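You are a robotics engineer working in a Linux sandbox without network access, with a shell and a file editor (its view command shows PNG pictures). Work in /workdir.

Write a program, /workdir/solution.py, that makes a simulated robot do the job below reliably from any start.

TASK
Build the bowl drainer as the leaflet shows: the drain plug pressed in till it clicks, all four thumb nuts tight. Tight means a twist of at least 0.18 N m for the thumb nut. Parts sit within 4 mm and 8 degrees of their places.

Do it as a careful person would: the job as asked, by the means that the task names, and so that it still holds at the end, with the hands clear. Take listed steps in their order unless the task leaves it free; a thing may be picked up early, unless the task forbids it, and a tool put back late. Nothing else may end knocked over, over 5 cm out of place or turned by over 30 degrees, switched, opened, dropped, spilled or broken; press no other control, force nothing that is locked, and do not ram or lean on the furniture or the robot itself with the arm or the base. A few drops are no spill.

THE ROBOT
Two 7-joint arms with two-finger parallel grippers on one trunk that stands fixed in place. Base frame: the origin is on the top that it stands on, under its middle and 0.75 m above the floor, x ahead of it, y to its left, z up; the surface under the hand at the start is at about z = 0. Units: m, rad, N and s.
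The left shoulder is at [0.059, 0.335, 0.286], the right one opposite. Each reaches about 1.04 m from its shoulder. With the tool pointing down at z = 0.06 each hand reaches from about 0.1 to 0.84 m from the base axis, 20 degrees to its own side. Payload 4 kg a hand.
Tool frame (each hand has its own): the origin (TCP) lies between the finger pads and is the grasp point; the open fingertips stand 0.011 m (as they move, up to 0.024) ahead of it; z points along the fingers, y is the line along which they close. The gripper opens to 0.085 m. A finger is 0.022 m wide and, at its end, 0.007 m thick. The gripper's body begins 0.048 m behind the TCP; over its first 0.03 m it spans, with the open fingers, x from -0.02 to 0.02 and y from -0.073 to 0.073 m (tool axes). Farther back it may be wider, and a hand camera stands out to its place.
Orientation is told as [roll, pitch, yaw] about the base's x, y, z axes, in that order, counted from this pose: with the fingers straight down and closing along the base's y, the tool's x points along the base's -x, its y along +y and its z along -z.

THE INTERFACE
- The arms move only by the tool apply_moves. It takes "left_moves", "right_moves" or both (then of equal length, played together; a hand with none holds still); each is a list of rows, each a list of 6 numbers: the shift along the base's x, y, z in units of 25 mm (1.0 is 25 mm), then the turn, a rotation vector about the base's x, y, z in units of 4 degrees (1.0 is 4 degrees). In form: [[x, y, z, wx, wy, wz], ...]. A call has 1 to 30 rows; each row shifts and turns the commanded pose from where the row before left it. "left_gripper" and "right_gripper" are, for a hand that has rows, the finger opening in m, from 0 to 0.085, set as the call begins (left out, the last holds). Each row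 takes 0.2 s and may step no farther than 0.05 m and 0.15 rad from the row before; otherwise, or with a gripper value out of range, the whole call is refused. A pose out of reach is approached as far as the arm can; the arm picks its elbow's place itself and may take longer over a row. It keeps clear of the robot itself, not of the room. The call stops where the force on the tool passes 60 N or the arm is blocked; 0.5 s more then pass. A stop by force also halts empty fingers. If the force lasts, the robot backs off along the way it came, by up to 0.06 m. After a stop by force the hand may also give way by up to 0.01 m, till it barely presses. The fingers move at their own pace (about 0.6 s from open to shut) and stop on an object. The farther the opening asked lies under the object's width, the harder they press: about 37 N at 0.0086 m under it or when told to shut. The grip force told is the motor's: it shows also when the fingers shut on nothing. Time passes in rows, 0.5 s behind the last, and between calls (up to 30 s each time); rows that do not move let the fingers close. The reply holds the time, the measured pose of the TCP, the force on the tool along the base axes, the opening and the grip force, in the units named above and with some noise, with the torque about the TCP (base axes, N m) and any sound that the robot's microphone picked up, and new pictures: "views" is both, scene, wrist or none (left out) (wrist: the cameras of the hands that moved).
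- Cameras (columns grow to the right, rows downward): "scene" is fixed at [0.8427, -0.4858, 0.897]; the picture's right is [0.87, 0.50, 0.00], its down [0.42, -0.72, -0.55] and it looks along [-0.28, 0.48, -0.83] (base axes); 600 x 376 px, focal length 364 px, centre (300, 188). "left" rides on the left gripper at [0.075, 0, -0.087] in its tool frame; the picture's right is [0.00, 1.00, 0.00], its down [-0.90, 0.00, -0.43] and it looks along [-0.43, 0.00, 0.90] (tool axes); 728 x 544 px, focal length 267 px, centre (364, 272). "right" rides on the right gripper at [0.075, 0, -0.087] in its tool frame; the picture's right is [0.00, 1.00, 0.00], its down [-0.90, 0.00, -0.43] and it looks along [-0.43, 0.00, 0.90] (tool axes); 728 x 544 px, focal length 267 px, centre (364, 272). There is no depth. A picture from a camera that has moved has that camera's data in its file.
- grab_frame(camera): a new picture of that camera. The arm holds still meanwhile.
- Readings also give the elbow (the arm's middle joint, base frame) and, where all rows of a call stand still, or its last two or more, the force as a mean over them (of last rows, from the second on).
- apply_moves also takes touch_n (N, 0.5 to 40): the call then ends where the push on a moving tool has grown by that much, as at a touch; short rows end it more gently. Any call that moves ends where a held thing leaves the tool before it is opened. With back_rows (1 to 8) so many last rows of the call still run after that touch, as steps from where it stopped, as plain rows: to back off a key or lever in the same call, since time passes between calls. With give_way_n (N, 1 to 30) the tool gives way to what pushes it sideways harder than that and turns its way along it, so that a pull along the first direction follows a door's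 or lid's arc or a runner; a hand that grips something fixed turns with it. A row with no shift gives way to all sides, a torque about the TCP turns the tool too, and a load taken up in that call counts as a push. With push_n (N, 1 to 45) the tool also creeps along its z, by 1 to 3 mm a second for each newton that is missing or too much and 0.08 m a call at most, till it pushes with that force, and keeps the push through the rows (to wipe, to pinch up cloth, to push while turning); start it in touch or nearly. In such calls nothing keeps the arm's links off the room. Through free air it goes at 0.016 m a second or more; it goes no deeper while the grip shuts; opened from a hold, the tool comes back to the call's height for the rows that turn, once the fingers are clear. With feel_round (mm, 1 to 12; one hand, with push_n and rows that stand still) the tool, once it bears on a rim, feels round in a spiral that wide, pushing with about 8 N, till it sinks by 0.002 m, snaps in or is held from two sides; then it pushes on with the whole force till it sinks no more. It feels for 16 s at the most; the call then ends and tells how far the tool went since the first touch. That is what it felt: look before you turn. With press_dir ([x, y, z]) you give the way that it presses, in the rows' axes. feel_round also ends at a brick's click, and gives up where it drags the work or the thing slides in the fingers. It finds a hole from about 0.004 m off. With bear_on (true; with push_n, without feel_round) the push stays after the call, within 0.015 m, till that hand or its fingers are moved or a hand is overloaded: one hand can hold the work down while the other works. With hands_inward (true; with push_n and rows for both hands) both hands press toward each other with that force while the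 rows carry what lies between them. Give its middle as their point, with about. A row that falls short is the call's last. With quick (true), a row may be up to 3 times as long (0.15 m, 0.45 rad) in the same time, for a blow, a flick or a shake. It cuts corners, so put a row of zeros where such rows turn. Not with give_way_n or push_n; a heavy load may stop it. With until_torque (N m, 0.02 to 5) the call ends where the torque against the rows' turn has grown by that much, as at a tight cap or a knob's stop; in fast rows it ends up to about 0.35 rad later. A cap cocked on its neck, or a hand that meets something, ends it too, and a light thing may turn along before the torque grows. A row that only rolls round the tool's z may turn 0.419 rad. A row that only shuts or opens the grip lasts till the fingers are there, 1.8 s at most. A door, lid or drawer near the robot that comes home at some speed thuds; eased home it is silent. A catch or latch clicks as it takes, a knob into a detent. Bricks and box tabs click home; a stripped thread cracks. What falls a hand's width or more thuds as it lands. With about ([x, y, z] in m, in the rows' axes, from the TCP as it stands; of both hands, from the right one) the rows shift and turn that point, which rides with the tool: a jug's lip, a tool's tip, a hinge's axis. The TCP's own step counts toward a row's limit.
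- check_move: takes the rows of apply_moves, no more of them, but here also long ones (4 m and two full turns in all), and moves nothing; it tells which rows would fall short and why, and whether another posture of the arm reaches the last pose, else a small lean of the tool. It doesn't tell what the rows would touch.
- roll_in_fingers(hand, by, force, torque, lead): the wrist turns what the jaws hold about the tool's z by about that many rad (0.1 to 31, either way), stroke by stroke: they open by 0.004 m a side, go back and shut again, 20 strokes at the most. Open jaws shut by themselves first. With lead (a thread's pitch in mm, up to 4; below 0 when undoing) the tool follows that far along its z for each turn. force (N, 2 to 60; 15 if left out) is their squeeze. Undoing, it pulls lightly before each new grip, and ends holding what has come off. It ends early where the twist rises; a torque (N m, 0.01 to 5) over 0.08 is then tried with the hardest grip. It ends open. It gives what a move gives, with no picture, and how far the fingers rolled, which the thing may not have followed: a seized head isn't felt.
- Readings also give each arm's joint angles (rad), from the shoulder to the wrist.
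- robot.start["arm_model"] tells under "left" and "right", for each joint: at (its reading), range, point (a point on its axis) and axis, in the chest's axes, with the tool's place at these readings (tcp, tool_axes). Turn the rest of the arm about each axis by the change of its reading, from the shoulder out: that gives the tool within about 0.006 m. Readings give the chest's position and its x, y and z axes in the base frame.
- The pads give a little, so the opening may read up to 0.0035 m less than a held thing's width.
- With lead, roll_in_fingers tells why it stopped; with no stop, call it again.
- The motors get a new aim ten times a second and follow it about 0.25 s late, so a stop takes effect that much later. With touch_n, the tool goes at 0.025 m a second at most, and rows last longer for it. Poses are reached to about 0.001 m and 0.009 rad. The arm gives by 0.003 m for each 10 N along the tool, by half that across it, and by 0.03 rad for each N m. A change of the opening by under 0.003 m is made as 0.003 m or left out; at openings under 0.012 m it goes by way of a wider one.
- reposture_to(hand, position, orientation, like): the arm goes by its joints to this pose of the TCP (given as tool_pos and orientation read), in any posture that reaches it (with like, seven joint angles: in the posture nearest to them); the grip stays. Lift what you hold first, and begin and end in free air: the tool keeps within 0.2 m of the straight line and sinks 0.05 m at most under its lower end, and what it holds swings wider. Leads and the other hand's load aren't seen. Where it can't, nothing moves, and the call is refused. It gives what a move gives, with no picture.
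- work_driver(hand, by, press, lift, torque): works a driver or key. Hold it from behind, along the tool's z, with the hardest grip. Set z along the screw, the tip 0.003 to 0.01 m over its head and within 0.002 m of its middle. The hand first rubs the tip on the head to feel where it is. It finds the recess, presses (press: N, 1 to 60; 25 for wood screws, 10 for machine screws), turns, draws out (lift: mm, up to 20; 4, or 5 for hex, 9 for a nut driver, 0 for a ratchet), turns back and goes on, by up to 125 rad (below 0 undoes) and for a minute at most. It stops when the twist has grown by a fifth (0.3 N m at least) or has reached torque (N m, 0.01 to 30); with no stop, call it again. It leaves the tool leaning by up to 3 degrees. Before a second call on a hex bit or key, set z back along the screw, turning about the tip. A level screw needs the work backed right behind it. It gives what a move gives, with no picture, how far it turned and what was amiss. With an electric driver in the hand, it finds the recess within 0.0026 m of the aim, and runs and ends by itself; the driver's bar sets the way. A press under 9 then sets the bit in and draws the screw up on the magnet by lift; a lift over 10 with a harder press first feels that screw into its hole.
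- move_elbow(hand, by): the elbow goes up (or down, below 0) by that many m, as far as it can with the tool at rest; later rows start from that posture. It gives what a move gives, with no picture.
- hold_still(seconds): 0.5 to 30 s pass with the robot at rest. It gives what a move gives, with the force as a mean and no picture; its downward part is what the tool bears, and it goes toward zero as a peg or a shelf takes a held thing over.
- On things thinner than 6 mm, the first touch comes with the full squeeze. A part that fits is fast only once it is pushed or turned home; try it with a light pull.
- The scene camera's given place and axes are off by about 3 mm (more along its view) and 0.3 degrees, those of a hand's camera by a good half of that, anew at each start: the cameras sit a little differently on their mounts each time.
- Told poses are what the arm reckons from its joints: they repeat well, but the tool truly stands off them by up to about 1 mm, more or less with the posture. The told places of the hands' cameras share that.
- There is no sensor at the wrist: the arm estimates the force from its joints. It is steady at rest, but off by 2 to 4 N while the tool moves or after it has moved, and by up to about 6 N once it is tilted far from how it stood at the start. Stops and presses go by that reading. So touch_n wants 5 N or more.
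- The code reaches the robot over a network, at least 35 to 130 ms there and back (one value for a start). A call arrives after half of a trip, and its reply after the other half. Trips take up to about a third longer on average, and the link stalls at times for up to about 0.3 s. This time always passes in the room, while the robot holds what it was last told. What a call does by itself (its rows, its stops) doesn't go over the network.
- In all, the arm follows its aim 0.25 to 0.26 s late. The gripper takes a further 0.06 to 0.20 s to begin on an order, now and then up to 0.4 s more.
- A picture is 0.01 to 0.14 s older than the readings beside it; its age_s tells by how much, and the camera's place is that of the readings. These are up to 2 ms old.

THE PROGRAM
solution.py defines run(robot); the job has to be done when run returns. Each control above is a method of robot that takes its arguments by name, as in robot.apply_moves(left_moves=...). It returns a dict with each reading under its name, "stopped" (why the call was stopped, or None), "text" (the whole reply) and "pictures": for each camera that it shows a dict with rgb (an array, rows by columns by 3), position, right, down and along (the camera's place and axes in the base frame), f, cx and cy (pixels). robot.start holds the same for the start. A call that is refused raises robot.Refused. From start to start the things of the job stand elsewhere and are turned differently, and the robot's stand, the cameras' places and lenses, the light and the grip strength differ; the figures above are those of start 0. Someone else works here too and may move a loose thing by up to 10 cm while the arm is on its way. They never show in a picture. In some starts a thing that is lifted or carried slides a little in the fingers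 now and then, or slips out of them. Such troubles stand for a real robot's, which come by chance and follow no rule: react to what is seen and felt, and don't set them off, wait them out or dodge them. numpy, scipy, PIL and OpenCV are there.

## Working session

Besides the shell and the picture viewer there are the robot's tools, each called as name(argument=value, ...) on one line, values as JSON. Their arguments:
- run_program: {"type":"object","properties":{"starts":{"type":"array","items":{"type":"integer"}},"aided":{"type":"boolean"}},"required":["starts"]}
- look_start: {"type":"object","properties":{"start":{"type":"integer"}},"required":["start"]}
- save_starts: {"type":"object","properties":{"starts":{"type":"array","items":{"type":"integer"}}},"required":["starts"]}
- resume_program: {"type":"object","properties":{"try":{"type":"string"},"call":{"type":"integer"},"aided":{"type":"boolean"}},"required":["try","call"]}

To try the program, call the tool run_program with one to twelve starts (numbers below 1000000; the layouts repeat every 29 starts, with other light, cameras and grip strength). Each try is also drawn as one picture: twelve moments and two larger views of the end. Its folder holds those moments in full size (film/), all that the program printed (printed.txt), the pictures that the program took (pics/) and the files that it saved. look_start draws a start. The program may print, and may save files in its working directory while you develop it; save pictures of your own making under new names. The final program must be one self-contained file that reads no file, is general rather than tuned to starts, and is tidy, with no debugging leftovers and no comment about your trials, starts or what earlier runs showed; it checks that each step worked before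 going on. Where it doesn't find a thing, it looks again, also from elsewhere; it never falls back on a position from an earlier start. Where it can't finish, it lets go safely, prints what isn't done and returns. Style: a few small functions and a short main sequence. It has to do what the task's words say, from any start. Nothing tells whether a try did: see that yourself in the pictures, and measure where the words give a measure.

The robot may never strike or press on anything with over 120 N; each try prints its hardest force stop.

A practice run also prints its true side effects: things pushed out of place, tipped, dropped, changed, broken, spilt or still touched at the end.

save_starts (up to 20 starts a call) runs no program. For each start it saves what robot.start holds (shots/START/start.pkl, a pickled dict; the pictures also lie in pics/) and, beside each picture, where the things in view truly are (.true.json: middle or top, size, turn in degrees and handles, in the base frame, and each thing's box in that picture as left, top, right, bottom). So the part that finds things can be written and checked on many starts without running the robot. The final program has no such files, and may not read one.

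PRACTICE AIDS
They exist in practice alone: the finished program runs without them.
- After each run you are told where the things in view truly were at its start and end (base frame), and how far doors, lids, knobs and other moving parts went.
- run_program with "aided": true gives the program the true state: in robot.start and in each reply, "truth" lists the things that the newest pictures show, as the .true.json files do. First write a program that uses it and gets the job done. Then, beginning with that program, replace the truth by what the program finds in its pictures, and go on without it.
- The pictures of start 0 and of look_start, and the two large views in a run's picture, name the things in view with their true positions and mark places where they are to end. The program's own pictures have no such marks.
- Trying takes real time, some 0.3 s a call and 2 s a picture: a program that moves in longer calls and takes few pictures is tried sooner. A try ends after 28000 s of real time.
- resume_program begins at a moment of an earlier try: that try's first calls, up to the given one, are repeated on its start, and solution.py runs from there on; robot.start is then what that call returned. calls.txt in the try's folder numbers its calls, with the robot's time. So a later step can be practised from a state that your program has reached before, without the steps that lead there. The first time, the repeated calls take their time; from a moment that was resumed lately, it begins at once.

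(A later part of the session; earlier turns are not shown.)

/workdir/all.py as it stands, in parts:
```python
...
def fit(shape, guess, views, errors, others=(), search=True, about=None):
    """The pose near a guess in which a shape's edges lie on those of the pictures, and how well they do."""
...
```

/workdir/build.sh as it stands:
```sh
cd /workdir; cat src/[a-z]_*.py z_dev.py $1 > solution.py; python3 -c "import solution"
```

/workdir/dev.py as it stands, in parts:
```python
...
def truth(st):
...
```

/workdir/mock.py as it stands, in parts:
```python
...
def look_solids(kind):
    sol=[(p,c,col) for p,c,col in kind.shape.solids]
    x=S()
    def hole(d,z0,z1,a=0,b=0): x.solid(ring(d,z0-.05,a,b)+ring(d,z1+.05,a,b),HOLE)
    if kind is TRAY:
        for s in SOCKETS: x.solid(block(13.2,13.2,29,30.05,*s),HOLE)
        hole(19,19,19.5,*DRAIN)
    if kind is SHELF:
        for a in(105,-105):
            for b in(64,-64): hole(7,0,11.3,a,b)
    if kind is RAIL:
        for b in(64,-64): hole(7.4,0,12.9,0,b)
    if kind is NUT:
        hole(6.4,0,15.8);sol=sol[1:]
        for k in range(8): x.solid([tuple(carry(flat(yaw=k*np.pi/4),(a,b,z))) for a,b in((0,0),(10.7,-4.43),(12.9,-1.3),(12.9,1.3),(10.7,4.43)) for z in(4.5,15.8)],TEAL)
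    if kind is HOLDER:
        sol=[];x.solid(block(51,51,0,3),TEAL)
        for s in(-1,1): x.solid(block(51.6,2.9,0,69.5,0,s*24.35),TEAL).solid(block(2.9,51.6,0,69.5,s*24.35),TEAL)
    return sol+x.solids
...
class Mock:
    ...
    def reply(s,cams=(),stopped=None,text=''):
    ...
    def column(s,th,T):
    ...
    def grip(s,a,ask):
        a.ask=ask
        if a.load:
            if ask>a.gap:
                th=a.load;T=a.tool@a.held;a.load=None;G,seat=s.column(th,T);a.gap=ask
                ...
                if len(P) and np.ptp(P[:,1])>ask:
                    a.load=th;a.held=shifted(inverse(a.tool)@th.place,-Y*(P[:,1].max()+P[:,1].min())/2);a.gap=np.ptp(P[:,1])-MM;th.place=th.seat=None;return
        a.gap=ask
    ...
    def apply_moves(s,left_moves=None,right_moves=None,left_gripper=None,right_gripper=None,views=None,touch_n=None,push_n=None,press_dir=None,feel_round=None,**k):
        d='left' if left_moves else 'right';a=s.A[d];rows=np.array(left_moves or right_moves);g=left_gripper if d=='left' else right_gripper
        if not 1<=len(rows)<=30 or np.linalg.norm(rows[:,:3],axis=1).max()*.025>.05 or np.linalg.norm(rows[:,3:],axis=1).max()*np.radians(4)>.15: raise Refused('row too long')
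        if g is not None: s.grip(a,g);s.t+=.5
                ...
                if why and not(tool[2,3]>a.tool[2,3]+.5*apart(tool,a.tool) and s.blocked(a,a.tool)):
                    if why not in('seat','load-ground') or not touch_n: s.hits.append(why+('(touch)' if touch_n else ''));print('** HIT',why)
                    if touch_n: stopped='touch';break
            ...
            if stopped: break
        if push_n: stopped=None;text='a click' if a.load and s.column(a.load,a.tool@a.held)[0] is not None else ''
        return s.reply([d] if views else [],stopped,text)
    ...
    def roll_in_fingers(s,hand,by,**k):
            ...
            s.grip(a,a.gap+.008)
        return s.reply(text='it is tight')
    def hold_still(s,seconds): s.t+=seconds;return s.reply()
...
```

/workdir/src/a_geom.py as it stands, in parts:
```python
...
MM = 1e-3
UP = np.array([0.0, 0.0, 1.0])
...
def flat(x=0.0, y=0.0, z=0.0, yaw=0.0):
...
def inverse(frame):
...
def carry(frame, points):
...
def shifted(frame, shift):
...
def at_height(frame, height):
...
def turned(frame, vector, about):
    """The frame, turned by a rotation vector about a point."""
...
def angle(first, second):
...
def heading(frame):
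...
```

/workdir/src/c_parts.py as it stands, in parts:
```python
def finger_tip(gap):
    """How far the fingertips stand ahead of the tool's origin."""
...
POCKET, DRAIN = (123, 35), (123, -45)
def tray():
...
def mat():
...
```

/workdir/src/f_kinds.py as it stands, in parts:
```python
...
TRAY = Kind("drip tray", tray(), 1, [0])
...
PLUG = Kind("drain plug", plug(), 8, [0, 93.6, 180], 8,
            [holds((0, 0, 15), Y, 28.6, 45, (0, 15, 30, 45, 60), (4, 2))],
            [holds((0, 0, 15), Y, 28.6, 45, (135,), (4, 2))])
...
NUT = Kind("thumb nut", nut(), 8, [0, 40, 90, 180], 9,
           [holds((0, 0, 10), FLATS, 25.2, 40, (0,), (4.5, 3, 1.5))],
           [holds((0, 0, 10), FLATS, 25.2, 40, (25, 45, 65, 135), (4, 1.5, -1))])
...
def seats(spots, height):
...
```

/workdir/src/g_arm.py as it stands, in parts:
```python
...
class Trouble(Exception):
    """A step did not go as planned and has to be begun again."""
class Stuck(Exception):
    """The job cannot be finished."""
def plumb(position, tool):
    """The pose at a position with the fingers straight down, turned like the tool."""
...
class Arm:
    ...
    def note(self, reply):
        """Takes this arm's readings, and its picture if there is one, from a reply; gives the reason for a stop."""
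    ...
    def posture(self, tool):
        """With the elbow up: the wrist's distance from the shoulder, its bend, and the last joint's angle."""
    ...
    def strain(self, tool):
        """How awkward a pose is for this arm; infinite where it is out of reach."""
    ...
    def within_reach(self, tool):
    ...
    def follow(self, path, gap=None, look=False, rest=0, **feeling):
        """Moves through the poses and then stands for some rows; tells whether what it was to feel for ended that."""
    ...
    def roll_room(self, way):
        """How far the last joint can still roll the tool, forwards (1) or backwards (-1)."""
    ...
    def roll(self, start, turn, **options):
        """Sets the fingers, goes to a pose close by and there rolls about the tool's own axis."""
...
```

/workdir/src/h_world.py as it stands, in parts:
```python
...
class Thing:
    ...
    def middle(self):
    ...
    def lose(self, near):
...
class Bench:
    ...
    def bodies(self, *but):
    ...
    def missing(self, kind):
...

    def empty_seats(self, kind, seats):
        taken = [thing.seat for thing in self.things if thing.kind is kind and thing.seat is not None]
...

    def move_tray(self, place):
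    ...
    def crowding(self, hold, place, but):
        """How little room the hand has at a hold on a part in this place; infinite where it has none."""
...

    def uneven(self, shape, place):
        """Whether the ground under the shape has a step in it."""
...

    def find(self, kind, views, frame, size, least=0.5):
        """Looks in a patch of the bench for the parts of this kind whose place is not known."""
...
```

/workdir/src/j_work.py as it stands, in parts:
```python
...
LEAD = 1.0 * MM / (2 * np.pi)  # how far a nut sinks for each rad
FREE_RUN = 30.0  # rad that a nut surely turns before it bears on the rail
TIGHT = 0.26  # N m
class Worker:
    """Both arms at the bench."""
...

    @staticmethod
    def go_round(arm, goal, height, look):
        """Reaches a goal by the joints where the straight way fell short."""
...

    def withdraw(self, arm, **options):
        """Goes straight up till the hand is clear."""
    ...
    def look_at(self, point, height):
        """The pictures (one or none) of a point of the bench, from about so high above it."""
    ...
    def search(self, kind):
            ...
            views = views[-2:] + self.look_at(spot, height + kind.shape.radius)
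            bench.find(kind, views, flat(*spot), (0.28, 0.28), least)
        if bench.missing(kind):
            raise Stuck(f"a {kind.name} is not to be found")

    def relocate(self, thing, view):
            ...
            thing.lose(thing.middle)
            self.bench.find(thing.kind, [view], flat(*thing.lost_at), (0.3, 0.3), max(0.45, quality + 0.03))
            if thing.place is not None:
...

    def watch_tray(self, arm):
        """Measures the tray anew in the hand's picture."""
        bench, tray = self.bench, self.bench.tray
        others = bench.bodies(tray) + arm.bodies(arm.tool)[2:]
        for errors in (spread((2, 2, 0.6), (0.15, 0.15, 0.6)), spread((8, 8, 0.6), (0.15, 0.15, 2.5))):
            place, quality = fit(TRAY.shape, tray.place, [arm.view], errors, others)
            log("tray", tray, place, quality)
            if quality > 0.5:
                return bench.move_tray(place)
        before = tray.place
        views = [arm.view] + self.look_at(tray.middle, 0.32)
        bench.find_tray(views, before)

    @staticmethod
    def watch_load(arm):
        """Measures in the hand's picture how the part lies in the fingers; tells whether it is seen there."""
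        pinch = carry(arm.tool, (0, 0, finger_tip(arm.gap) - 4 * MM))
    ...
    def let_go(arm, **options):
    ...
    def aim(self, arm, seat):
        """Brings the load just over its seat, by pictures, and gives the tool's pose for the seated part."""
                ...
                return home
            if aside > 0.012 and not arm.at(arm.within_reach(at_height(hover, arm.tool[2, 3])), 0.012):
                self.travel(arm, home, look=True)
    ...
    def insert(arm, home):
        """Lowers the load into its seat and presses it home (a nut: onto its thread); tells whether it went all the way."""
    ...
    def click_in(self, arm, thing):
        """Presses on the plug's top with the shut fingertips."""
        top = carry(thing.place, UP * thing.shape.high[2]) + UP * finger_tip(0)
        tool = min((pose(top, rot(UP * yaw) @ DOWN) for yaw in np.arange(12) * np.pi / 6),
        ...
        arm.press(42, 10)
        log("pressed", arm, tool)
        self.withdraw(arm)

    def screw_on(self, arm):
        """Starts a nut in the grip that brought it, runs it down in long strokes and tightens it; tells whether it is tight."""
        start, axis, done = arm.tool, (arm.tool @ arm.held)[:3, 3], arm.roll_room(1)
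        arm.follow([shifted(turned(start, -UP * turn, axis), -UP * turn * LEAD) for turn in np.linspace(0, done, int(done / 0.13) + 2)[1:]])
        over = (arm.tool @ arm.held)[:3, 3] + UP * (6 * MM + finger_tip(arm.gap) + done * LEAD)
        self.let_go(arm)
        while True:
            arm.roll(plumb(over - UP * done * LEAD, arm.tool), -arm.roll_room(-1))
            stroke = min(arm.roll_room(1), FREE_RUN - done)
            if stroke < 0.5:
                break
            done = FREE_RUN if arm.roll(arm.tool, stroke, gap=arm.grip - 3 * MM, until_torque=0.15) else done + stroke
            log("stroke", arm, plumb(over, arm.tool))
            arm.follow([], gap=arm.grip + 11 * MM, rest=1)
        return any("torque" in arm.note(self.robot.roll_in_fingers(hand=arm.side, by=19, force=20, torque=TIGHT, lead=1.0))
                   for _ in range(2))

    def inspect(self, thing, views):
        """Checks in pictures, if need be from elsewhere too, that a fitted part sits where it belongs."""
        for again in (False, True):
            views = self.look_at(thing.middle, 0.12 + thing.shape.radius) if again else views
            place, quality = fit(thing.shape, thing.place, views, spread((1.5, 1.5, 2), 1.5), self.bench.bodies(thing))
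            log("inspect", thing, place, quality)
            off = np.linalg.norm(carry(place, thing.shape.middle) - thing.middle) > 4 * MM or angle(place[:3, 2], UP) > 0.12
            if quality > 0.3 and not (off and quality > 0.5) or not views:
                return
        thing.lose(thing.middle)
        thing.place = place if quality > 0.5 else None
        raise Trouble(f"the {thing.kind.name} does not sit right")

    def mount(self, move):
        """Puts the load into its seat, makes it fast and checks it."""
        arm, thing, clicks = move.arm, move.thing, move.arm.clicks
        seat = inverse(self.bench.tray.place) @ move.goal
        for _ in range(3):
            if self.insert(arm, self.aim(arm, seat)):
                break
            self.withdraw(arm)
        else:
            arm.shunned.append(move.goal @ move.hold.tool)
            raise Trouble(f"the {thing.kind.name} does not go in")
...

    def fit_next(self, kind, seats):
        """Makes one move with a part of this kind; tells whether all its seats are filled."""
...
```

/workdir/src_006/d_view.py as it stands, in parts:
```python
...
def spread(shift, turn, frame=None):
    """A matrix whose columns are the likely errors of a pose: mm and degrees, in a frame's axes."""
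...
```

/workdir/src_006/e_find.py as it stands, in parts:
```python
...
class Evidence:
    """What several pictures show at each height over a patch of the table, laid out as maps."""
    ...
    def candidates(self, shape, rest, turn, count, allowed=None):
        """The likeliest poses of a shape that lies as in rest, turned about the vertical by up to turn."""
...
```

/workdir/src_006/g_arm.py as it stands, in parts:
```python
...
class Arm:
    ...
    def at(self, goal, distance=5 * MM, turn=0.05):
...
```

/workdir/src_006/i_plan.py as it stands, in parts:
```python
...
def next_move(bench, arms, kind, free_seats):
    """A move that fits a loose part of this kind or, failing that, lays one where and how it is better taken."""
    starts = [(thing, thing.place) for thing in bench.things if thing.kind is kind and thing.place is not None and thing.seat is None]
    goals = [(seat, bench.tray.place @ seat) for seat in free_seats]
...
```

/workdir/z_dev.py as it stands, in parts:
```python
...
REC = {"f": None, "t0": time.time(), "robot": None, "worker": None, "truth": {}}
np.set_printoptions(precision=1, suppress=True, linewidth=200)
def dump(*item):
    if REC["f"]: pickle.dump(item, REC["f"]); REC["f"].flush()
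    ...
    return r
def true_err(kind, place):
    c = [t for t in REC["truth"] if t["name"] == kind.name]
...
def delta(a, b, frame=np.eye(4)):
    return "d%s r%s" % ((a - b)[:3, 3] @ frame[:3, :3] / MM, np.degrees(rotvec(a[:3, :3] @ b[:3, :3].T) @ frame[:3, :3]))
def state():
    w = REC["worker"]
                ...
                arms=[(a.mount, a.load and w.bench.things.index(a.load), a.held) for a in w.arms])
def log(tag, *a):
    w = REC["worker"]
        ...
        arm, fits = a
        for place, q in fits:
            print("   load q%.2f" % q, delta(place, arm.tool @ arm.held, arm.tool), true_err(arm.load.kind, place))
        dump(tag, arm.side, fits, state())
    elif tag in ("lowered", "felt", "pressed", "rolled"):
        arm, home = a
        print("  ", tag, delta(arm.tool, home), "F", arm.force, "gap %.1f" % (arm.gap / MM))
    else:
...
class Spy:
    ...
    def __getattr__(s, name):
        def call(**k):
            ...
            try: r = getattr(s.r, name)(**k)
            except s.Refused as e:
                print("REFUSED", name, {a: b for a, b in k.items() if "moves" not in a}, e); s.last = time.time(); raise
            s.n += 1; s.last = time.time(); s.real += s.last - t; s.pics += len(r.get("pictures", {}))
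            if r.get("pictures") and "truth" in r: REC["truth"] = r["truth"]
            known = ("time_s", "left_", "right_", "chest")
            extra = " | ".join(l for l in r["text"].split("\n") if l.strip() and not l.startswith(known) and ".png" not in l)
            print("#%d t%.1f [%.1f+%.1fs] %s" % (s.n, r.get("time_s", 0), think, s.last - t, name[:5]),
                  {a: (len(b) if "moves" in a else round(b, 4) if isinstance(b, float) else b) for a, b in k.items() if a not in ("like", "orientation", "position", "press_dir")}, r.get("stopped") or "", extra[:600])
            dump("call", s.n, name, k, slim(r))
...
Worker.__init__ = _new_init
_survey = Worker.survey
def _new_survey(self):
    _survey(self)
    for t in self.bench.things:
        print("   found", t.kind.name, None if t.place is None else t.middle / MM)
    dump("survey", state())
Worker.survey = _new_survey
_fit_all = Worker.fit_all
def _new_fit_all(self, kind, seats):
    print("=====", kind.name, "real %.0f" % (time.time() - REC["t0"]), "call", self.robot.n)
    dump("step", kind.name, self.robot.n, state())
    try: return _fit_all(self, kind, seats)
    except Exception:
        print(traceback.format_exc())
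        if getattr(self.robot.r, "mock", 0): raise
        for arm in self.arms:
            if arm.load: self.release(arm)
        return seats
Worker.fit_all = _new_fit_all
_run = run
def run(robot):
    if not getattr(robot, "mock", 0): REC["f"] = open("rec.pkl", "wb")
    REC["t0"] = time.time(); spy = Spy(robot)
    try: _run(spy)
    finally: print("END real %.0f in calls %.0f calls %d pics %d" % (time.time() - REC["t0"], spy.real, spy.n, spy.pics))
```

```bash
cd /workdir; python3 - <<'EOF'
def sub(path, old, new, count=1):
    s = open(path).read()
    assert s.count(old) >= 1, (path, old)
    open(path, 'w').write(s.replace(old, new, count))
def cut(path, a, b, new):
    s = open(path).read(); i = s.index(a); j = s.index(b, i) if b else len(s)
    open(path, 'w').write(s[:i] + new + s[j:])
W='src/j_work.py'; H='src/h_world.py'
cut(W, '    def watch_tray(self, arm):', '    @staticmethod\n    def watch_load', '''    def watch_tray(self, arm):
        """Measures the tray anew in the hand's picture or, if it is not seen there, from higher up."""
        bench, load = self.bench, arm.bodies(arm.tool)[2:]
        place, quality = bench.measure_tray(bench.tray.place, [arm.view], 2, load)
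        log("tray", bench.tray, place, quality)
        if quality < 0.5:
            views = self.look_at(bench.tray.middle, 0.34) or [arm.view]
            guesses = Evidence(views, [], flat(*bench.tray.middle[:2]), (0.6, 0.6), 3 * MM).candidates(TRAY.shape, TRAY.rests[0], 2 * np.pi, 3)
            place, quality = max((bench.measure_tray(guess, views, 5) for guess in [bench.tray.place] + [guess for _, guess in guesses]),
                                 key=lambda f: f[1])
            log("tray", bench.tray, place, quality)
        if quality < 0.4:
            raise Trouble("the tray is not to be seen")
        bench.move_tray(place)

''')
sub(H, '''    def uneven(self, shape, place):''', '''    def measure_tray(self, guess, views, doubt, load=()):
        """The best fit of the tray near a guess, with the fitted parts riding on it."""
        riders = [(thing.shape, guess @ thing.seat) for thing in self.things if thing.seat is not None]
        return fit(TRAY.shape, guess, views, spread((doubt, doubt, 0.6), (0.15, 0.15, 0.3 * doubt)), [*riders, *load])

    def uneven(self, shape, place):''')
sub(H, '''    def empty_seats(self, kind, seats):''', '''    def loose(self, kind):
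        return [thing for thing in self.things if thing.kind is kind and thing.place is not None and thing.seat is None]

    def empty_seats(self, kind, seats):''')
open(H, 'a').write('''
    def find_near(self, kind, views, spot, least):
        self.find(kind, views, flat(*spot), np.full(2, 0.24 + 2 * kind.shape.radius), least)
''')
sub('src/i_plan.py', '''for thing in bench.things if thing.kind is kind and thing.place is not None and thing.seat is None]''', '''for thing in bench.loose(kind)]''')
sub(W, 'bench.find(kind, views, flat(*spot), (0.28, 0.28), least)', 'bench.find_near(kind, views, spot, least)')
sub(W, '''        if bench.missing(kind):
            raise Stuck''', '''        if not bench.loose(kind):
            raise Stuck''')
sub(W, 'self.bench.find(thing.kind, [view], flat(*thing.lost_at), (0.3, 0.3), max(0.45, quality + 0.03))', 'self.bench.find_near(thing.kind, [view], thing.lost_at, max(0.45, quality + 0.03))')
sub(W, 'if aside > 0.012 and not arm.at(arm.within_reach(at_height(hover, arm.tool[2, 3])), 0.012):', 'if not arm.at(arm.within_reach(at_height(hover, arm.tool[2, 3])), 0.012, 0.2):')
cut(W, '    def screw_on(self, arm):', '    def fit_next(', '''    def screw_on(self, arm):
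        """Starts a nut in the grip that brought it, runs it down in long strokes and tightens it."""
        start, axis, done = arm.tool, (arm.tool @ arm.held)[:3, 3], arm.roll_room(1)
        arm.follow([shifted(turned(start, -UP * turn, axis), -UP * turn * LEAD) for turn in np.linspace(0, done, int(done / 0.13) + 2)[1:]])
        over = (arm.tool @ arm.held)[:3, 3] + UP * (6 * MM + finger_tip(arm.gap) + done * LEAD)
        log("stroke", arm, plumb(over, arm.tool))
        self.let_go(arm)
        while True:
            arm.roll(plumb(over - UP * done * LEAD, arm.tool), -arm.roll_room(-1), gap=arm.grip + 11 * MM)
            stroke = min(arm.roll_room(1), FREE_RUN - done)
            if stroke < 0.5:
                break
            done = FREE_RUN if arm.roll(arm.tool, stroke, gap=arm.grip - 3 * MM, until_torque=0.15) else done + stroke
            log("stroke", arm, plumb(over, arm.tool))
        for _ in range(3):
            if "torque" in arm.note(self.robot.roll_in_fingers(hand=arm.side, by=16, force=20, torque=TIGHT, lead=1.0)):
                log("stroke", arm, plumb(over, arm.tool))
                return
        self.withdraw(arm)
        raise Stuck("a thumb nut does not get tight")

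    def inspect(self, thing, views):
        """Checks in pictures, if need be from elsewhere too, that a fitted part sits where it belongs."""
        for again in (False, True):
            views = again and self.look_at(thing.middle, 0.12 + thing.shape.radius) or views
            place, quality = fit(thing.shape, thing.place, views, spread((1.5, 1.5, 2), 1.5), self.bench.bodies(thing))
            log("inspect", thing, place, quality)
            off = np.linalg.norm(carry(place, thing.shape.middle) - thing.middle) > 4 * MM or angle(place[:3, 2], UP) > 0.12
            if quality > (0.3 if not off else np.inf) or 0.3 < quality < 0.5:
                return
        thing.lose(thing.middle)
        thing.place = place if quality > 0.5 else None
        raise Trouble(f"the {thing.kind.name} does not sit right")

    def put_in(self, move):
        """Brings the load into its seat; gives its pose on the tray."""
        seat = inverse(self.bench.tray.place) @ move.goal
        for _ in range(3):
            if self.insert(move.arm, self.aim(move.arm, seat)):
                return seat
            self.withdraw(move.arm)
        move.arm.shunned.append(move.goal @ move.hold.tool)
        raise Trouble(f"the {move.thing.kind.name} does not go in")

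    def mount(self, move):
        """Puts the load in, makes it fast, lets go and checks it."""
        arm, thing, clicks = move.arm, move.thing, move.arm.clicks
        seat = self.put_in(move)
        if thing.kind is NUT:
            self.screw_on(arm)
        else:
            self.let_go(arm, look=True)
        thing.seat, close_up = seat, arm.view
        self.withdraw(arm, look=True)
        views = [view for view in (close_up, arm.view) if view]
        self.watch_tray(arm)
        self.inspect(thing, views)
        if thing.kind is PLUG and arm.clicks == clicks:
            self.click_in(arm, thing)

''')
sub(W, '''            if quality > (0.3 if not off else np.inf) or 0.3 < quality < 0.5:''', '''            if quality > 0.3 and not (off and quality > 0.5):''')
sub(W, '''        """Presses on the plug's top with the shut fingertips."""
        top =''', '''        """Presses on the plug's top with the shut fingertips till it clicks."""
        clicks, top = arm.clicks,''')
sub(W, '''        log("pressed", arm, tool)
        self.withdraw(arm)
''', '''        log("pressed", arm, tool)
        self.withdraw(arm)
        if arm.clicks == clicks:
            thing.lose(thing.middle)
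            raise Trouble("the drain plug does not click")
''')

# dev hooks
Z='z_dev.py'
cut(Z, 'def dump(*item):', 'def true_err', '')
s=open(Z).read()
import re
s=re.sub(r'\n\s*dump\(.*', '', s)
open(Z,'w').write(s)
cut(Z, 'def state():', 'def log(', '')
sub(Z, '''        for place, q in fits:
            print("   load q%.2f" % q, delta(place, arm.tool @ arm.held, arm.tool), true_err(arm.load.kind, place))''',
'''        for place, q in fits:
            print("   load q%.2f" % q, delta(place, arm.tool @ arm.gripped, arm.tool), true_err(arm.load.kind, place))''')
sub(Z, '''("lowered", "felt", "pressed", "rolled"):''', '''("lowered", "felt", "pressed", "stroke"):''')
sub(Z, '''"F", arm.force, "gap %.1f" % (arm.gap / MM))''', '''"F", np.array(REC["r"][arm.side + "_force"]), "M", (np.array(REC["r"].get(arm.side + "_moment", [0] * 3)) * 1000).round(), "gap %.1f j7 %.2f" % (arm.gap / MM, arm.joints[6]))''')
sub(Z, '''            s.n += 1;''', '''            REC["r"] = r; s.n += 1;''')
sub(Z, '''and ".png" not in l)''', '''and ".png" not in l and "joints allow" not in l and not l.startswith("stopped in row"))''')
sub(Z, '''r.get("stopped") or "", extra[:600])''', '''(r.get("stopped") or "").split("; the commanded")[0], extra[:600])''')
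sub(Z, '''            except s.Refused as e:
                print("REFUSED", name, {a: b for a, b in k.items() if "moves" not in a}, e); s.last = time.time(); raise''',
'''            except s.Refused as e:
                print("REFUSED", name, {a: b for a, b in k.items() if "moves" not in a}, e); s.last = time.time()
                rows = k.get("left_moves") or k.get("right_moves")
                if not rows or "push_n" in k or np.abs(np.array(rows)[:, 3:]).max() < 2.2: raise
                print("rows", np.round(rows[:4], 4).tolist())
                r = s.r.apply_moves(quick=True, **k)''')
cut(Z, '_survey = Worker.survey', None, '''_survey = Worker.survey
def _new_survey(self):
    _survey(self)
    print("   mat", self.bench.mat[:3, 3] / MM, np.degrees(heading(self.bench.mat)).round(1))
    for t in self.bench.things:
        print("   found", t.kind.name, None if t.place is None else t.middle / MM, "" if t.place is None else true_err(t.kind, t.place))
    return True
Worker.survey = _new_survey
_fit_next = Worker.fit_next
def _new_fit_next(self, kind, seats):
    print("=====", kind.name, "real %.0f" % (time.time() - REC["t0"]), "call", self.robot.n)
    try: return _fit_next(self, kind, seats)
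    except (Trouble, Stuck, self.robot.Refused) as e:
        if kind is PLUG and "click" in str(e) and not getattr(self.robot.r, "mock", 0):
            print("DEV: no click, going on"); self.bench.missing(PLUG)[0].seat = seats[0]; self.bench.move_tray(self.bench.tray.place); return True
        raise
    except Exception:
        print(traceback.format_exc())
        if getattr(self.robot.r, "mock", 0): raise
        raise Trouble("DEV: error")
Worker.fit_next = _new_fit_next
_run = run
def run(robot):
    REC["t0"] = time.time(); spy = Spy(robot)
    try: _run(spy)
    finally: print("END real %.0f in calls %.0f calls %d pics %d" % (time.time() - REC["t0"], spy.real, spy.n, spy.pics))
''')

# mock
M='mock.py'
sub(M, "hole(19,19,19.5,*DRAIN)", "hole(20,17,18,*DRAIN)")
sub(M, "(10.7,-4.43),(12.9,-1.3),(12.9,1.3),(10.7,4.43)) for z in(4.5,15.8)]", "(10.55,-4.37),(12.6,-.85),(12.6,.85),(10.55,4.37)) for z in(3.8,16)]")
sub(M, "hole(6.4,0,15.8)", "hole(6.4,0,16)")
sub(M, "or np.linalg.norm(rows[:,3:],axis=1).max()*np.radians(4)>.15: raise", "or (np.linalg.norm(rows[:,3:],axis=1)*np.radians(4)>np.where((np.abs(rows[:,:3]).max(1)<1e-6)&(np.linalg.norm(np.cross(rows[:,3:],a.tool[:3,2]),axis=1)<1.5),.419,.15)).any(): raise")
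sub(M, "text='a click' if a.load and s.column(a.load,a.tool@a.held)[0] is not None else ''", "text='heard: click' if push_n>30 and (not a.load or s.rng.random()<.5) else ''")
sub(M, "return s.reply(text='it is tight')", "return s.reply(stopped='the twist at the wrist rose to the torque asked for')")
sub(M, "if why not in('seat','load-ground') or not touch_n:", "if not(why=='seat' and a.load.kind is NUT) and not (why=='hand-drain plug' and a.gap<.001) and (why not in('seat','load-ground') or not touch_n):")
sub(M, "a.gap=np.ptp(P[:,1])-MM;", "a.gap=np.ptp(P[:,1])-.2*MM;")
sub('sum.sh', 'Trying', 'Once more|Stopped')
EOF
sh build.sh; (python3 mock.py 0 > v/m0.txt 2>&1 &  python3 mock.py 17 > v/m17.txt 2>&1; wait); sh sum.sh v/m0.txt v/m17.txt
```

```text
   plan wire hoop 2.38 right 
   plan wire hoop 2.72 left 
   plan wire hoop 1.4 left 
   plan drain plug 0.04 left 
   plan spoon holder 0.09 left 
   plan cross divider 0.09 left 
   plan rack leg 1.1 left 
   plan rack leg 1.43 right 
   plan rack leg 1.15 right 
Once more, as the rack leg lies otherwise than it seemed.
   plan rack leg 1.15 right 
** HIT load-thing
** HIT load-thing
** HIT load-thing
** HIT load-thing
** HIT load-thing
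** HIT load-thing
** HIT load-thing
** HIT load-thing
** HIT load-thing
** HIT load-thing
** HIT load-thing
** HIT load-thing
** HIT load-thing
** HIT load-thing
** HIT load-thing
** HIT load-thing
** HIT load-thing
** HIT load-thing
** HIT load-thing
** HIT load-thing
Once more, as the rack leg does not go in.
   plan rack leg 1.16 right 
** HIT load-thing
** HIT load-thing
** HIT load-thing
** HIT load-thing
** HIT load-thing
** HIT load-thing
** HIT load-thing
** HIT load-thing
** HIT load-thing
** HIT load-thing
** HIT load-thing
** HIT load-thing
** HIT load-thing
** HIT load-thing
** HIT load-thing
** HIT load-thing
** HIT load-thing
** HIT load-thing
** HIT load-thing
Once more, as the rack leg does not go in.
   plan rack leg 1.42 left 
   plan rack leg 2.11 right 
Once more, as the rack leg lies otherwise than it seemed.
   plan rack leg 1.61 right 
   plan wire shelf 0.96 right 
   plan side rail 0.4 left 
   plan side rail 1.78 left 
   plan thumb nut 0.01 left 
   plan thumb nut 0.02 left 
   plan thumb nut 0.03 left 
   plan thumb nut 2.12 left 
END real 98 in calls 49 calls 314 pics 86
RESULT 0 sim 591 real 98 unseated [] hits Counter({'load-thing': 21, 'load-thing(touch)': 18})
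   found drain plug None 
   plan wire hoop 1.93 right 
   plan wire hoop 2.55 right 
   plan wire hoop 0.93 right 
Once more, as no way to take the drain plug to its place.
Once more, as no way to take the drain plug to its place.
Once more, as no way to take the drain plug to its place.
Once more, as no way to take the drain plug to its place.
Once more, as no way to take the drain plug to its place.
Once more, as no way to take the drain plug to its place.
Once more, as no way to take the drain plug to its place.
Once more, as no way to take the drain plug to its place.
Once more, as no way to take the drain plug to its place.
Once more, as no way to take the drain plug to its place.
Once more, as no way to take the drain plug to its place.
Stopped, as the same step went wrong too often. Not fitted: drain plug, spoon holder, cross divider, rack leg, wire shelf, side rail, thumb nut.
END real 62 in calls 9 calls 44 pics 22
RESULT 17 sim 90 real 62 unseated ['wire shelf', 'spoon holder', 'rack leg', 'rack leg', 'rack leg', 'rack leg', 'side rail', 'side rail', 'thumb nut', 'thumb nut', 'thumb nut', 'thumb nut', 'cross divider', 'drain plug'] hits Counter()
```

```bash
cd /workdir; grep -nE "found|find|mat " v/m17.txt | cut -c1-260 | head -50; echo; awk '/===== rack leg/{n++} n>=3 && n<=4' v/m0.txt | grep -v "HIT" | cut -c1-200 | head -50; grep -E "found" v/m0.txt
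```

```text
11:   find drip tray [(0.62, 0.64, [539, -168, 21], 0), (0.47, 0.43, [588, -218, 21], 0)]
12:   find wire shelf [(0.83, 0.9, [751, -395, 12], 0), (0.75, 0.72, [735, -380, 12], 0), (0.74, 0.73, [767, -410, 12], 0), (0.69, 0.66, [783, -426, 12], 0)]
13:   find spoon holder [(0.62, 0.85, [434, 45, 41], 180), (0.56, 0.86, [434, 45, 41], 0)]
14:   find wire hoop [(0.66, 0.8, [327, -20, 40], 0), (0.61, 0.89, [362, -55, 40], 0), (0.61, 0.82, [291, 16, 40], 0)]
15:   find rack leg [(0.78, 0.54, [783, -154, 13], 90), (0.78, 0.64, [878, -348, 13], 90), (0.77, 0.65, [749, -187, 13], 90), (0.77, 0.86, [852, -326, 13], 90), (0.76, 0.62, [913, -313, 13], 90), (0.76, 0.86, [723, -165, 13], 90), (0.75, 0.78, [887, -291, 13],
16:   find side rail [(0.81, 0.56, [583, -25, 13], 90), (0.79, 0.59, [577, 45, 13], 90), (0.77, 0.85, [583, -25, 13], 0), (0.73, 0.89, [577, 45, 13], 0)]
17:   find thumb nut [(0.64, 0.52, [346, 57, 18], 179), (0.6, 0.91, [346, 58, 14], 0), (0.59, 0.53, [242, 129, 17], 177), (0.59, 0.53, [329, 158, 18], 178), (0.57, 0.86, [243, 129, 14], 0), (0.54, 0.89, [329, 158, 14], 0), (0.53, 0.8, [242, 129, 14], 2), (0.53
18:   find cross divider [(0.64, 0.78, [429, 211, 48], 0)]
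19:   find drain plug [(0.53, 0.34, [821, -404, 21], 94), (0.46, 0.39, [261, 209, 11], 0)]
20:   find drain plug [(0.53, 0.34, [821, -404, 21], 94), (0.46, 0.39, [261, 209, 11], 0)]
21:   mat [ 581.4 -125.6    0. ] 135.0
22:   found drip tray [ 539.  -168.    21.1] err [0.  0.  0.1] tilt 0/0
23:   found wire shelf [ 751.  -395.    11.9] err [0.  0.  0.2] tilt 0/0
24:   found spoon holder [434.   45.   40.8] err [ 0. -0.  0.] tilt 0/0
25:   found wire hoop [327.1 -20.1  39.9] err [ 0.1 -0.1  0. ] tilt 0/0
26:   found wire hoop [290.9  16.   39.9] err [-0.1  0.  -0. ] tilt 0/0
27:   found wire hoop [362.  -54.9  40.1] err [0.  0.1 0.1] tilt 0/0
28:   found rack leg [ 757.3 -131.8   12.8] err [0.3 0.2 0.2] tilt 90/90
29:   found rack leg [ 887.2 -290.8   12.7] err [0.2 0.2 0.1] tilt 90/90
30:   found rack leg [ 723.1 -165.    12.7] err [0.1 0.  0.1] tilt 90/90
31:   found rack leg [ 852.  -326.    12.8] err [-0.   0.   0.2] tilt 90/90
32:   found side rail [583.1 -25.   12.6] err [ 0.1 -0.   0.1] tilt 0/0
33:   found side rail [577.1  45.   12.5] err [0.1 0.  0.1] tilt 0/0
34:   found thumb nut [533.  157.9  11.2] err [-0.  -0.1  0.1] tilt 36/36
35:   found thumb nut [242.5 128.8  13.8] err [-0.2  0.1 -0.2] tilt 0/0
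36:   found thumb nut [329.1 158.1  14.1] err [0.1 0.1 0.1] tilt 0/0
37:   found thumb nut [346.4  57.5  14. ] err [-0.  0.  0.] tilt 0/0
38:   found cross divider [429.  211.   47.7] err [-0.   0.  -0.1] tilt 0/0
39:   found drain plug None 
103:   find drain plug [(0.46, 0.3, [180, 79, 20], 87)]
105:   find drain plug [(0.65, 0.73, [260, 207, 14], 94), (0.63, 0.49, [261, 208, 11], 15), (0.56, 0.33, [261, 208, 16], 157)]

===== rack leg real 52 call 103
   plan rack leg 1.15 right 
#104 t177.0 [0.4+0.1s] apply {'right_moves': 30, 'right_gripper': 0.085}  
#105 t179.3 [0.0+0.3s] apply {'right_moves': 6, 'right_gripper': 0.085, 'views': 'wrist'}  
   relocate rack leg q0.57 d[ 0.   0.3 -0.2] r[-0.1  0.  -0. ] err [  2.9 -33.8  -0.2] tilt 90/90
   find rack leg [(0.75, 0.57, [597, -162, 12], 90), (0.72, 0.79, [594, -128, 13], 90), (0.57, 0.36, [590, -83, 13], 90)]
Once more, as the rack leg lies otherwise than it seemed.
===== rack leg real 53 call 105
   plan rack leg 1.15 right 
#106 t182.6 [1.1+0.3s] apply {'right_moves': 11, 'right_gripper': 0.085, 'views': 'wrist'}  
   relocate rack leg q0.60 d[ 0.1 -0.1 -0.4] r[-0.1  0.  -0. ] err [  3.  -34.1  -0.2] tilt 90/90
#107 t183.9 [0.1+0.0s] apply {'right_moves': 1, 'right_gripper': 0.03}  
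#108 t185.5 [0.0+0.0s] apply {'right_moves': 5, 'touch_n': 9}  
#109 t186.8 [0.0+0.0s] apply {'right_moves': 1, 'right_gripper': 0.004}  
#110 t193.4 [0.1+0.1s] apply {'right_moves': 30}  
#111 t195.0 [0.0+0.5s] apply {'right_moves': 5, 'views': 'wrist'}  
   load q0.53 d[ 0.1 -0.  -0.1] r[ 0.  0. -0.] err [-0.   0.1 34.2] tilt 0/180
   load q0.53 d[ 0.1 -0.  -0.1] r[ 0.  0. -0.] err [-0.  -0.  34.2] tilt 0/180
   tray drip tray q0.67 d[-0.  -0.1  0.3] r[ 0.  -0.1  0.1] err [ 0.2 -0.1  0.5] tilt 0/0
#112 t196.0 [0.2+0.0s] apply {'right_moves': 2}  
#113 t196.8 [0.0+0.0s] apply {'right_moves': 12, 'touch_n': 7} touch 
   lowered d[-0.  -0.  28.9] r[0. 0. 0.] F [0 0 0] M [0 0 0] gap 13.0 j7 -0.61
#114 t187.6 [0.0+0.0s] apply {'right_moves': 3, 'push_n': 15, 'feel_round': 4}  
   felt d[-0.  -0.  28.9] r[0. 0. 0.] F [0 0 0] M [0 0 0] gap 13.0 j7 -0.61
#115 t178.4 [0.0+0.0s] apply {'right_moves': 5, 'push_n': 15}  
   pressed d[-0.  -0.  28.9] r[0. 0. 0.] F [0 0 0] M [0 0 0] gap 13.0 j7 -0.61
#116 t179.4 [0.0+0.0s] apply {'right_moves': 2}  
#117 t181.2 [0.0+0.4s] apply {'right_moves': 6, 'views': 'wrist'}  
   load q0.53 d[ 0.1 -0.  -0.1] r[ 0.  0. -0.] err [-0.1 -0.  34.2] tilt 0/180
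   load q0.53 d[ 0.1 -0.  -0. ] r[ 0. -0. -0.] err [-0.1 -0.1 34.1] tilt 0/180
   tray drip tray q0.67 d[ 0.1 -0.1  0. ] r[ 0.  -0.  -0.1] err [ 0.2 -0.2  0.5] tilt 0/0
#118 t182.2 [0.2+0.0s] apply {'right_moves': 2}  
#119 t183.0 [0.0+0.0s] apply {'right_moves': 12, 'touch_n': 7} touch 
   lowered d[ 0.  0. 29.] r[-0.  0. -0.] F [0 0 0] M [0 0 0] gap 13.0 j7 -0.60
#120 t173.8 [0.0+0.0s] apply {'right_moves': 3, 'push_n': 15, 'feel_round': 4}  
   felt d[ 0.  0. 29.] r[-0.  0. -0.] F [0 0 0] M [0 0 0] gap 13.0 j7 -0.61
#121 t164.6 [0.0+0.0s] apply {'right_moves': 5, 'push_n': 15}  
   pressed d[ 0.  0. 29.] r[-0.  0. -0.] F [0 0 0] M [0 0 0] gap 13.0 j7 -0.61
#122 t165.6 [0.0+0.0s] apply {'right_moves': 2}  
#123 t167.4 [0.0+0.4s] apply {'right_moves': 6, 'views': 'wrist'}  
   load q0.53 d[ 0.1 -0.  -0. ] r[ 0.  0. -0.] err [-0.1 -0.  34.1] tilt 0/180
   load q0.53 d[ 0.2 -0.  -0.1] r[ 0.  0. -0.] err [-0.1 -0.1 34.1] tilt 0/180
   tray drip tray q0.67 d[-0.   0.   0.1] r[0.1 0.  0. ] err [ 0.2 -0.2  0.6] tilt 0/0
#124 t168.4 [0.2+0.0s] apply {'right_moves': 2}  
#125 t169.2 [0.0+0.0s] apply {'right_moves': 11, 'touch_n': 7} touch 
   lowered d[ 0.   0.  29.1] r[ 0.  0. -0.] F [0 0 0] M [0 0 0] gap 13.0 j7 -0.61
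#126 t160.0 [0.0+0.0s] apply {'right_moves': 3, 'push_n': 15, 'feel_round': 4}  
   felt d[ 0.   0.  29.1] r[ 0.  0. -0.] F [0 0 0] M [0 0 0] gap 13.0 j7 -0.61
#127 t150.8 [0.0+0.0s] apply {'right_moves': 5, 'push_n': 15}  
   pressed d[ 0.   0.  29.1] r[ 0.  0. -0.] F [0 0 0] M [0 0 0] gap 13.0 j7 -0.61
   found drip tray [462.   -0.   21.1] err [-0.  -0.   0.1] tilt 0/0
   found wire shelf [ 452.  -309.9   11.8] err [0.  0.1 0.2] tilt 0/0
   found spoon holder [527.  230.   40.8] err [-0.  0.  0.] tilt 0/0
   found wire hoop [417.1 205.2  40. ] err [0.1 0.2 0. ] tilt 0/0
   found wire hoop [417.1 255.1  40.2] err [0.1 0.1 0.2] tilt 0/0
   found wire hoop [417.1 305.2  40.1] err [0.1 0.2 0.2] tilt 0/0
   found rack leg [ 597.  -162.1   12.6] err [  3.  -34.1  -0. ] tilt 90/90
   found rack leg [ 574.9 -367.1   12.7] err [  2.9 -34.1   0.1] tilt 90/90
   found rack leg [ 642.4 -128.    12.5] err [ 0.4 -0.  -0.1] tilt 90/90
   found rack leg [ 622.3 -333.    12.4] err [ 0.3 -0.  -0.2] tilt 90/90
   found side rail [678.  309.   12.4] err [-0.   0.  -0.1] tilt 0/0
   found side rail [594.1  69.9  12.4] err [ 0.1 -0.1 -0.1] tilt 0/0
   found thumb nut [466.3 399.3  14. ] err [0.1 0.1 0. ] tilt 0/0
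   found thumb nut [663.2  99.1  13.9] err [ 0.2  0.1 -0.1] tilt 0/0
   found thumb nut [581.1 350.1  13.9] err [ 0.1  0.1 -0.1] tilt 0/0
   found thumb nut [597.3 303.9  14. ] err [0.1 0.  0. ] tilt 0/0
   found cross divider [513.  298.1  47.9] err [0.  0.1 0. ] tilt 0/0
   found drain plug [533.  378.   16.3] err [-0.   0.  -0.1] tilt 0/0
```

```bash
cd /workdir; grep -h "find spoon\|find rack\|find drain\|find side" runs/006_start*/printed.txt | cut -c1-420; cat > t7.py <<'EOF'
import mock
from mock import *
m=Mock(17); B=m.B; arms=list(m.A.values())
th=[t for t in B.things if t.kind is PLUG][0]
print(th.place.round(3), [t for t in truth(17) if t['name']=='drain plug'])
for dy in (0,90,180,270):
  P=turned(th.place,UP*np.radians(dy),th.middle)
  for arm in arms:
    for hold in PLUG.all_holds:
        for tw in PLUG.twins:
            tool=P@tw@hold.tool
            if tool[2,2]<-.6 and arm.strain(tool)<np.inf:
                print(dy,arm.side,round(np.degrees(angle(hold.tool[:3,2],-UP))),np.round(arm.posture(tool),2),round(arm.strain(tool),1),B.crowding(hold,P@tw,[th]))
EOF
python3 t7.py | head -60
```

```text
   find spoon holder [(0.72, 0.73, [527, 230, 41], 180), (0.72, 0.77, [527, 230, 41], 0), (0.49, 0.27, [535, 231, 32], 90)]
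   find rack leg [(0.84, 0.59, [594, -159, 13], 90), (0.83, 0.71, [594, -129, 13], 90), (0.83, 0.59, [642, -159, 13], 90), (0.82, 0.7, [642, -129, 13], 90), (0.77, 0.33, [592, 42, 13], 90), (0.77, 0.74, [622, -334, 13], 90), (0.76, 0.6, [572, -365, 13], 90), (0.76, 0.72, [572, -334, 13], 90)]
   find side rail [(0.79, 0.56, [593, 70, 14], 90), (0.76, 0.82, [594, 70, 13], 0), (0.64, 0.82, [678, 309, 12], 0), (0.61, 0.53, [677, 309, 13], 90), (0.52, 0.4, [678, 314, 12], 107), (0.52, 0.24, [451, 444, 13], 90), (0.51, 0.24, [603, -445, 11], 99), (0.51, 0.25, [634, -444, 12], 81)]
   find drain plug [(0.55, 0.2, [407, -322, 21], 92), (0.55, 0.19, [399, -233, 21], 95), (0.54, 0.17, [408, -343, 21], 92), (0.54, 0.08, [398, -256, 21], 92), (0.53, 0.29, [493, -364, 19], 88), (0.53, 0.75, [533, 378, 16], 0), (0.46, 0.14, [410, -343, 15], 180), (0.46, 0.2, [563, 64, 15], 10)]
   find rack leg [(0.84, 0.64, [577, -338, 13], 90), (0.82, 0.52, [576, -368, 13], 90), (0.73, 0.4, [575, -389, 13], 90), (0.66, 0.35, [578, -310, 13], 90)]
   find side rail [(0.8, 0.44, [593, 69, 13], 90), (0.78, 0.82, [594, 69, 13], 0), (0.65, 0.18, [592, 21, 13], 90), (0.64, 0.23, [712, 26, 7], 90), (0.62, 0.24, [594, 100, 13], 90), (0.62, 0.04, [643, -37, 13], 90)]
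   find spoon holder [(0.68, 0.85, [435, 45, 41], 0), (0.65, 0.79, [435, 45, 41], 180), (0.47, 0.24, [439, 53, 32], 90), (0.46, 0.28, [427, 50, 32], 90), (0.41, 0.15, [345, -31, 32], 90), (0.38, 0.11, [350, -22, 32], 90)]
   find rack leg [(0.84, 0.44, [780, -154, 13], 90), (0.83, 0.75, [759, -133, 13], 90), (0.81, 0.78, [724, -167, 12], 90), (0.81, 0.49, [875, -349, 12], 90), (0.8, 0.56, [746, -188, 12], 90), (0.8, 0.79, [854, -328, 12], 90), (0.79, 0.59, [889, -292, 13], 90), (0.79, 0.49, [911, -313, 12], 90)]
   find side rail [(0.74, 0.6, [583, -26, 13], 90), (0.72, 0.53, [578, 45, 13], 90), (0.7, 0.82, [583, -26, 12], 0), (0.68, 0.85, [578, 45, 12], 0), (0.6, 0.38, [570, 55, 13], 90), (0.58, 0.18, [391, 338, 7], 90), (0.57, 0.18, [409, 320, 7], 90), (0.56, 0.17, [423, -190, 13], 90)]
   find drain plug [(0.61, 0.4, [258, 210, 16], 171), (0.61, 0.57, [256, 212, 9], 36), (0.54, 0.17, [714, -420, 21], 92), (0.54, 0.2, [762, -463, 21], 92), (0.53, 0.53, [261, 208, 14], 92), (0.52, 0.18, [698, -405, 20], 69), (0.51, 0.27, [448, 207, 21], 92), (0.47, 0.24, [449, 210, 15], 180)]
[[-0.  -0.7  0.7  0.3]
 [-0.   0.7  0.7  0.2]
 [-1.   0.  -0.1  0. ]
 [ 0.   0.   0.   1. ]] [{'name': 'drain plug', 'centre': [0.26, 0.207, 0.014], 'size': [0.029, 0.029, 0.021], 'yaw': 43.0, 'tilt': 94, 'foot_top_z': [-0.003, 0.031]}]
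0 left 60 [ 0.3  0.7 -0.2] 0.0 inf
0 left 60 [ 0.3  0.7 -0.2] 0.0 inf
0 left 45 [ 0.4  1.  -0.1] 0.0 inf
0 left 45 [ 0.4  1.  -0.1] 0.0 inf
0 left 135 [ 0.3  0.7 -0.1] 1.3 inf
0 left 135 [ 0.3  0.7 -0.1] 1.3 inf
0 right 135 [0.4 0.6 0.4] 0.0 inf
0 right 135 [ 0.4  0.6 -2.8] 1.1 inf
0 right 135 [0.4 0.6 0.4] 0.0 inf
0 right 135 [ 0.4  0.6 -2.8] 1.1 inf
90 left 135 [0.5 1.1 0.1] 0.0 0.0
90 left 135 [0.5 1.1 0.1] 0.0 0.0
90 right 60 [ 0.7  1.5 -2.4] 0.8 0.0
90 right 60 [0.7 1.5 0.8] 0.7 0.0
90 right 60 [ 0.7  1.6 -2.4] 0.8 0.0
90 right 60 [0.7 1.6 0.8] 0.8 0.0
90 right 135 [ 0.5  0.8 -0.8] 0.0 0.0
90 right 135 [0.5 0.8 2.4] 0.1 0.0
90 right 135 [ 0.5  0.8 -0.8] 0.0 0.0
90 right 135 [0.5 0.8 2.4] 0.1 0.0
180 left 60 [ 0.3  0.6 -0.1] 1.7 inf
180 left 60 [ 0.3  0.6 -0. ] 1.7 inf
180 left 45 [ 0.3  0.8 -0.1] 0.6 inf
180 left 45 [ 0.3  0.8 -0.1] 0.6 inf
180 left 135 [ 0.4  0.8 -0.1] 0.0 inf
180 left 135 [ 0.4  0.8 -0.1] 0.0 inf
180 right 60 [ 0.4  0.4 -2.4] 2.0 inf
180 right 60 [0.4 0.4 0.7] 1.9 inf
180 right 60 [ 0.4  0.4 -2.4] 2.0 inf
180 right 60 [0.4 0.4 0.7] 1.9 inf
180 right 45 [0.4 0.8 0.1] 0.0 inf
180 right 45 [0.4 0.8 0.1] 0.0 inf
270 left 60 [0.4 1.  0.1] 0.0 0.0
270 left 60 [0.4 1.  0.1] 0.0 0.0
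270 left 45 [0.5 1.3 0.1] 0.0 inf
270 left 45 [0.5 1.3 0.1] 0.0 0.5321419551055881
270 right 60 [0.5 0.8 2.2] 0.1 0.0
270 right 60 [ 0.5  0.8 -1. ] 0.0 0.0
270 right 60 [0.5 0.8 2.2] 0.1 0.0
270 right 60 [ 0.5  0.8 -1. ] 0.0 0.0
270 right 45 [0.5 0.9 2.5] 0.1 0.0
270 right 45 [ 0.5  0.9 -0.6] 0.0 inf
270 right 45 [0.5 0.9 2.5] 0.1 0.0
270 right 45 [ 0.5  0.9 -0.6] 0.0 0.5321419551055881
270 right 135 [0.7 1.7 0.8] 1.3 0.0
270 right 135 [ 0.7  1.7 -2.4] 1.4 0.0
270 right 135 [0.7 1.7 0.8] 1.4 0.0
270 right 135 [ 0.7  1.7 -2.4] 1.5 0.0
```

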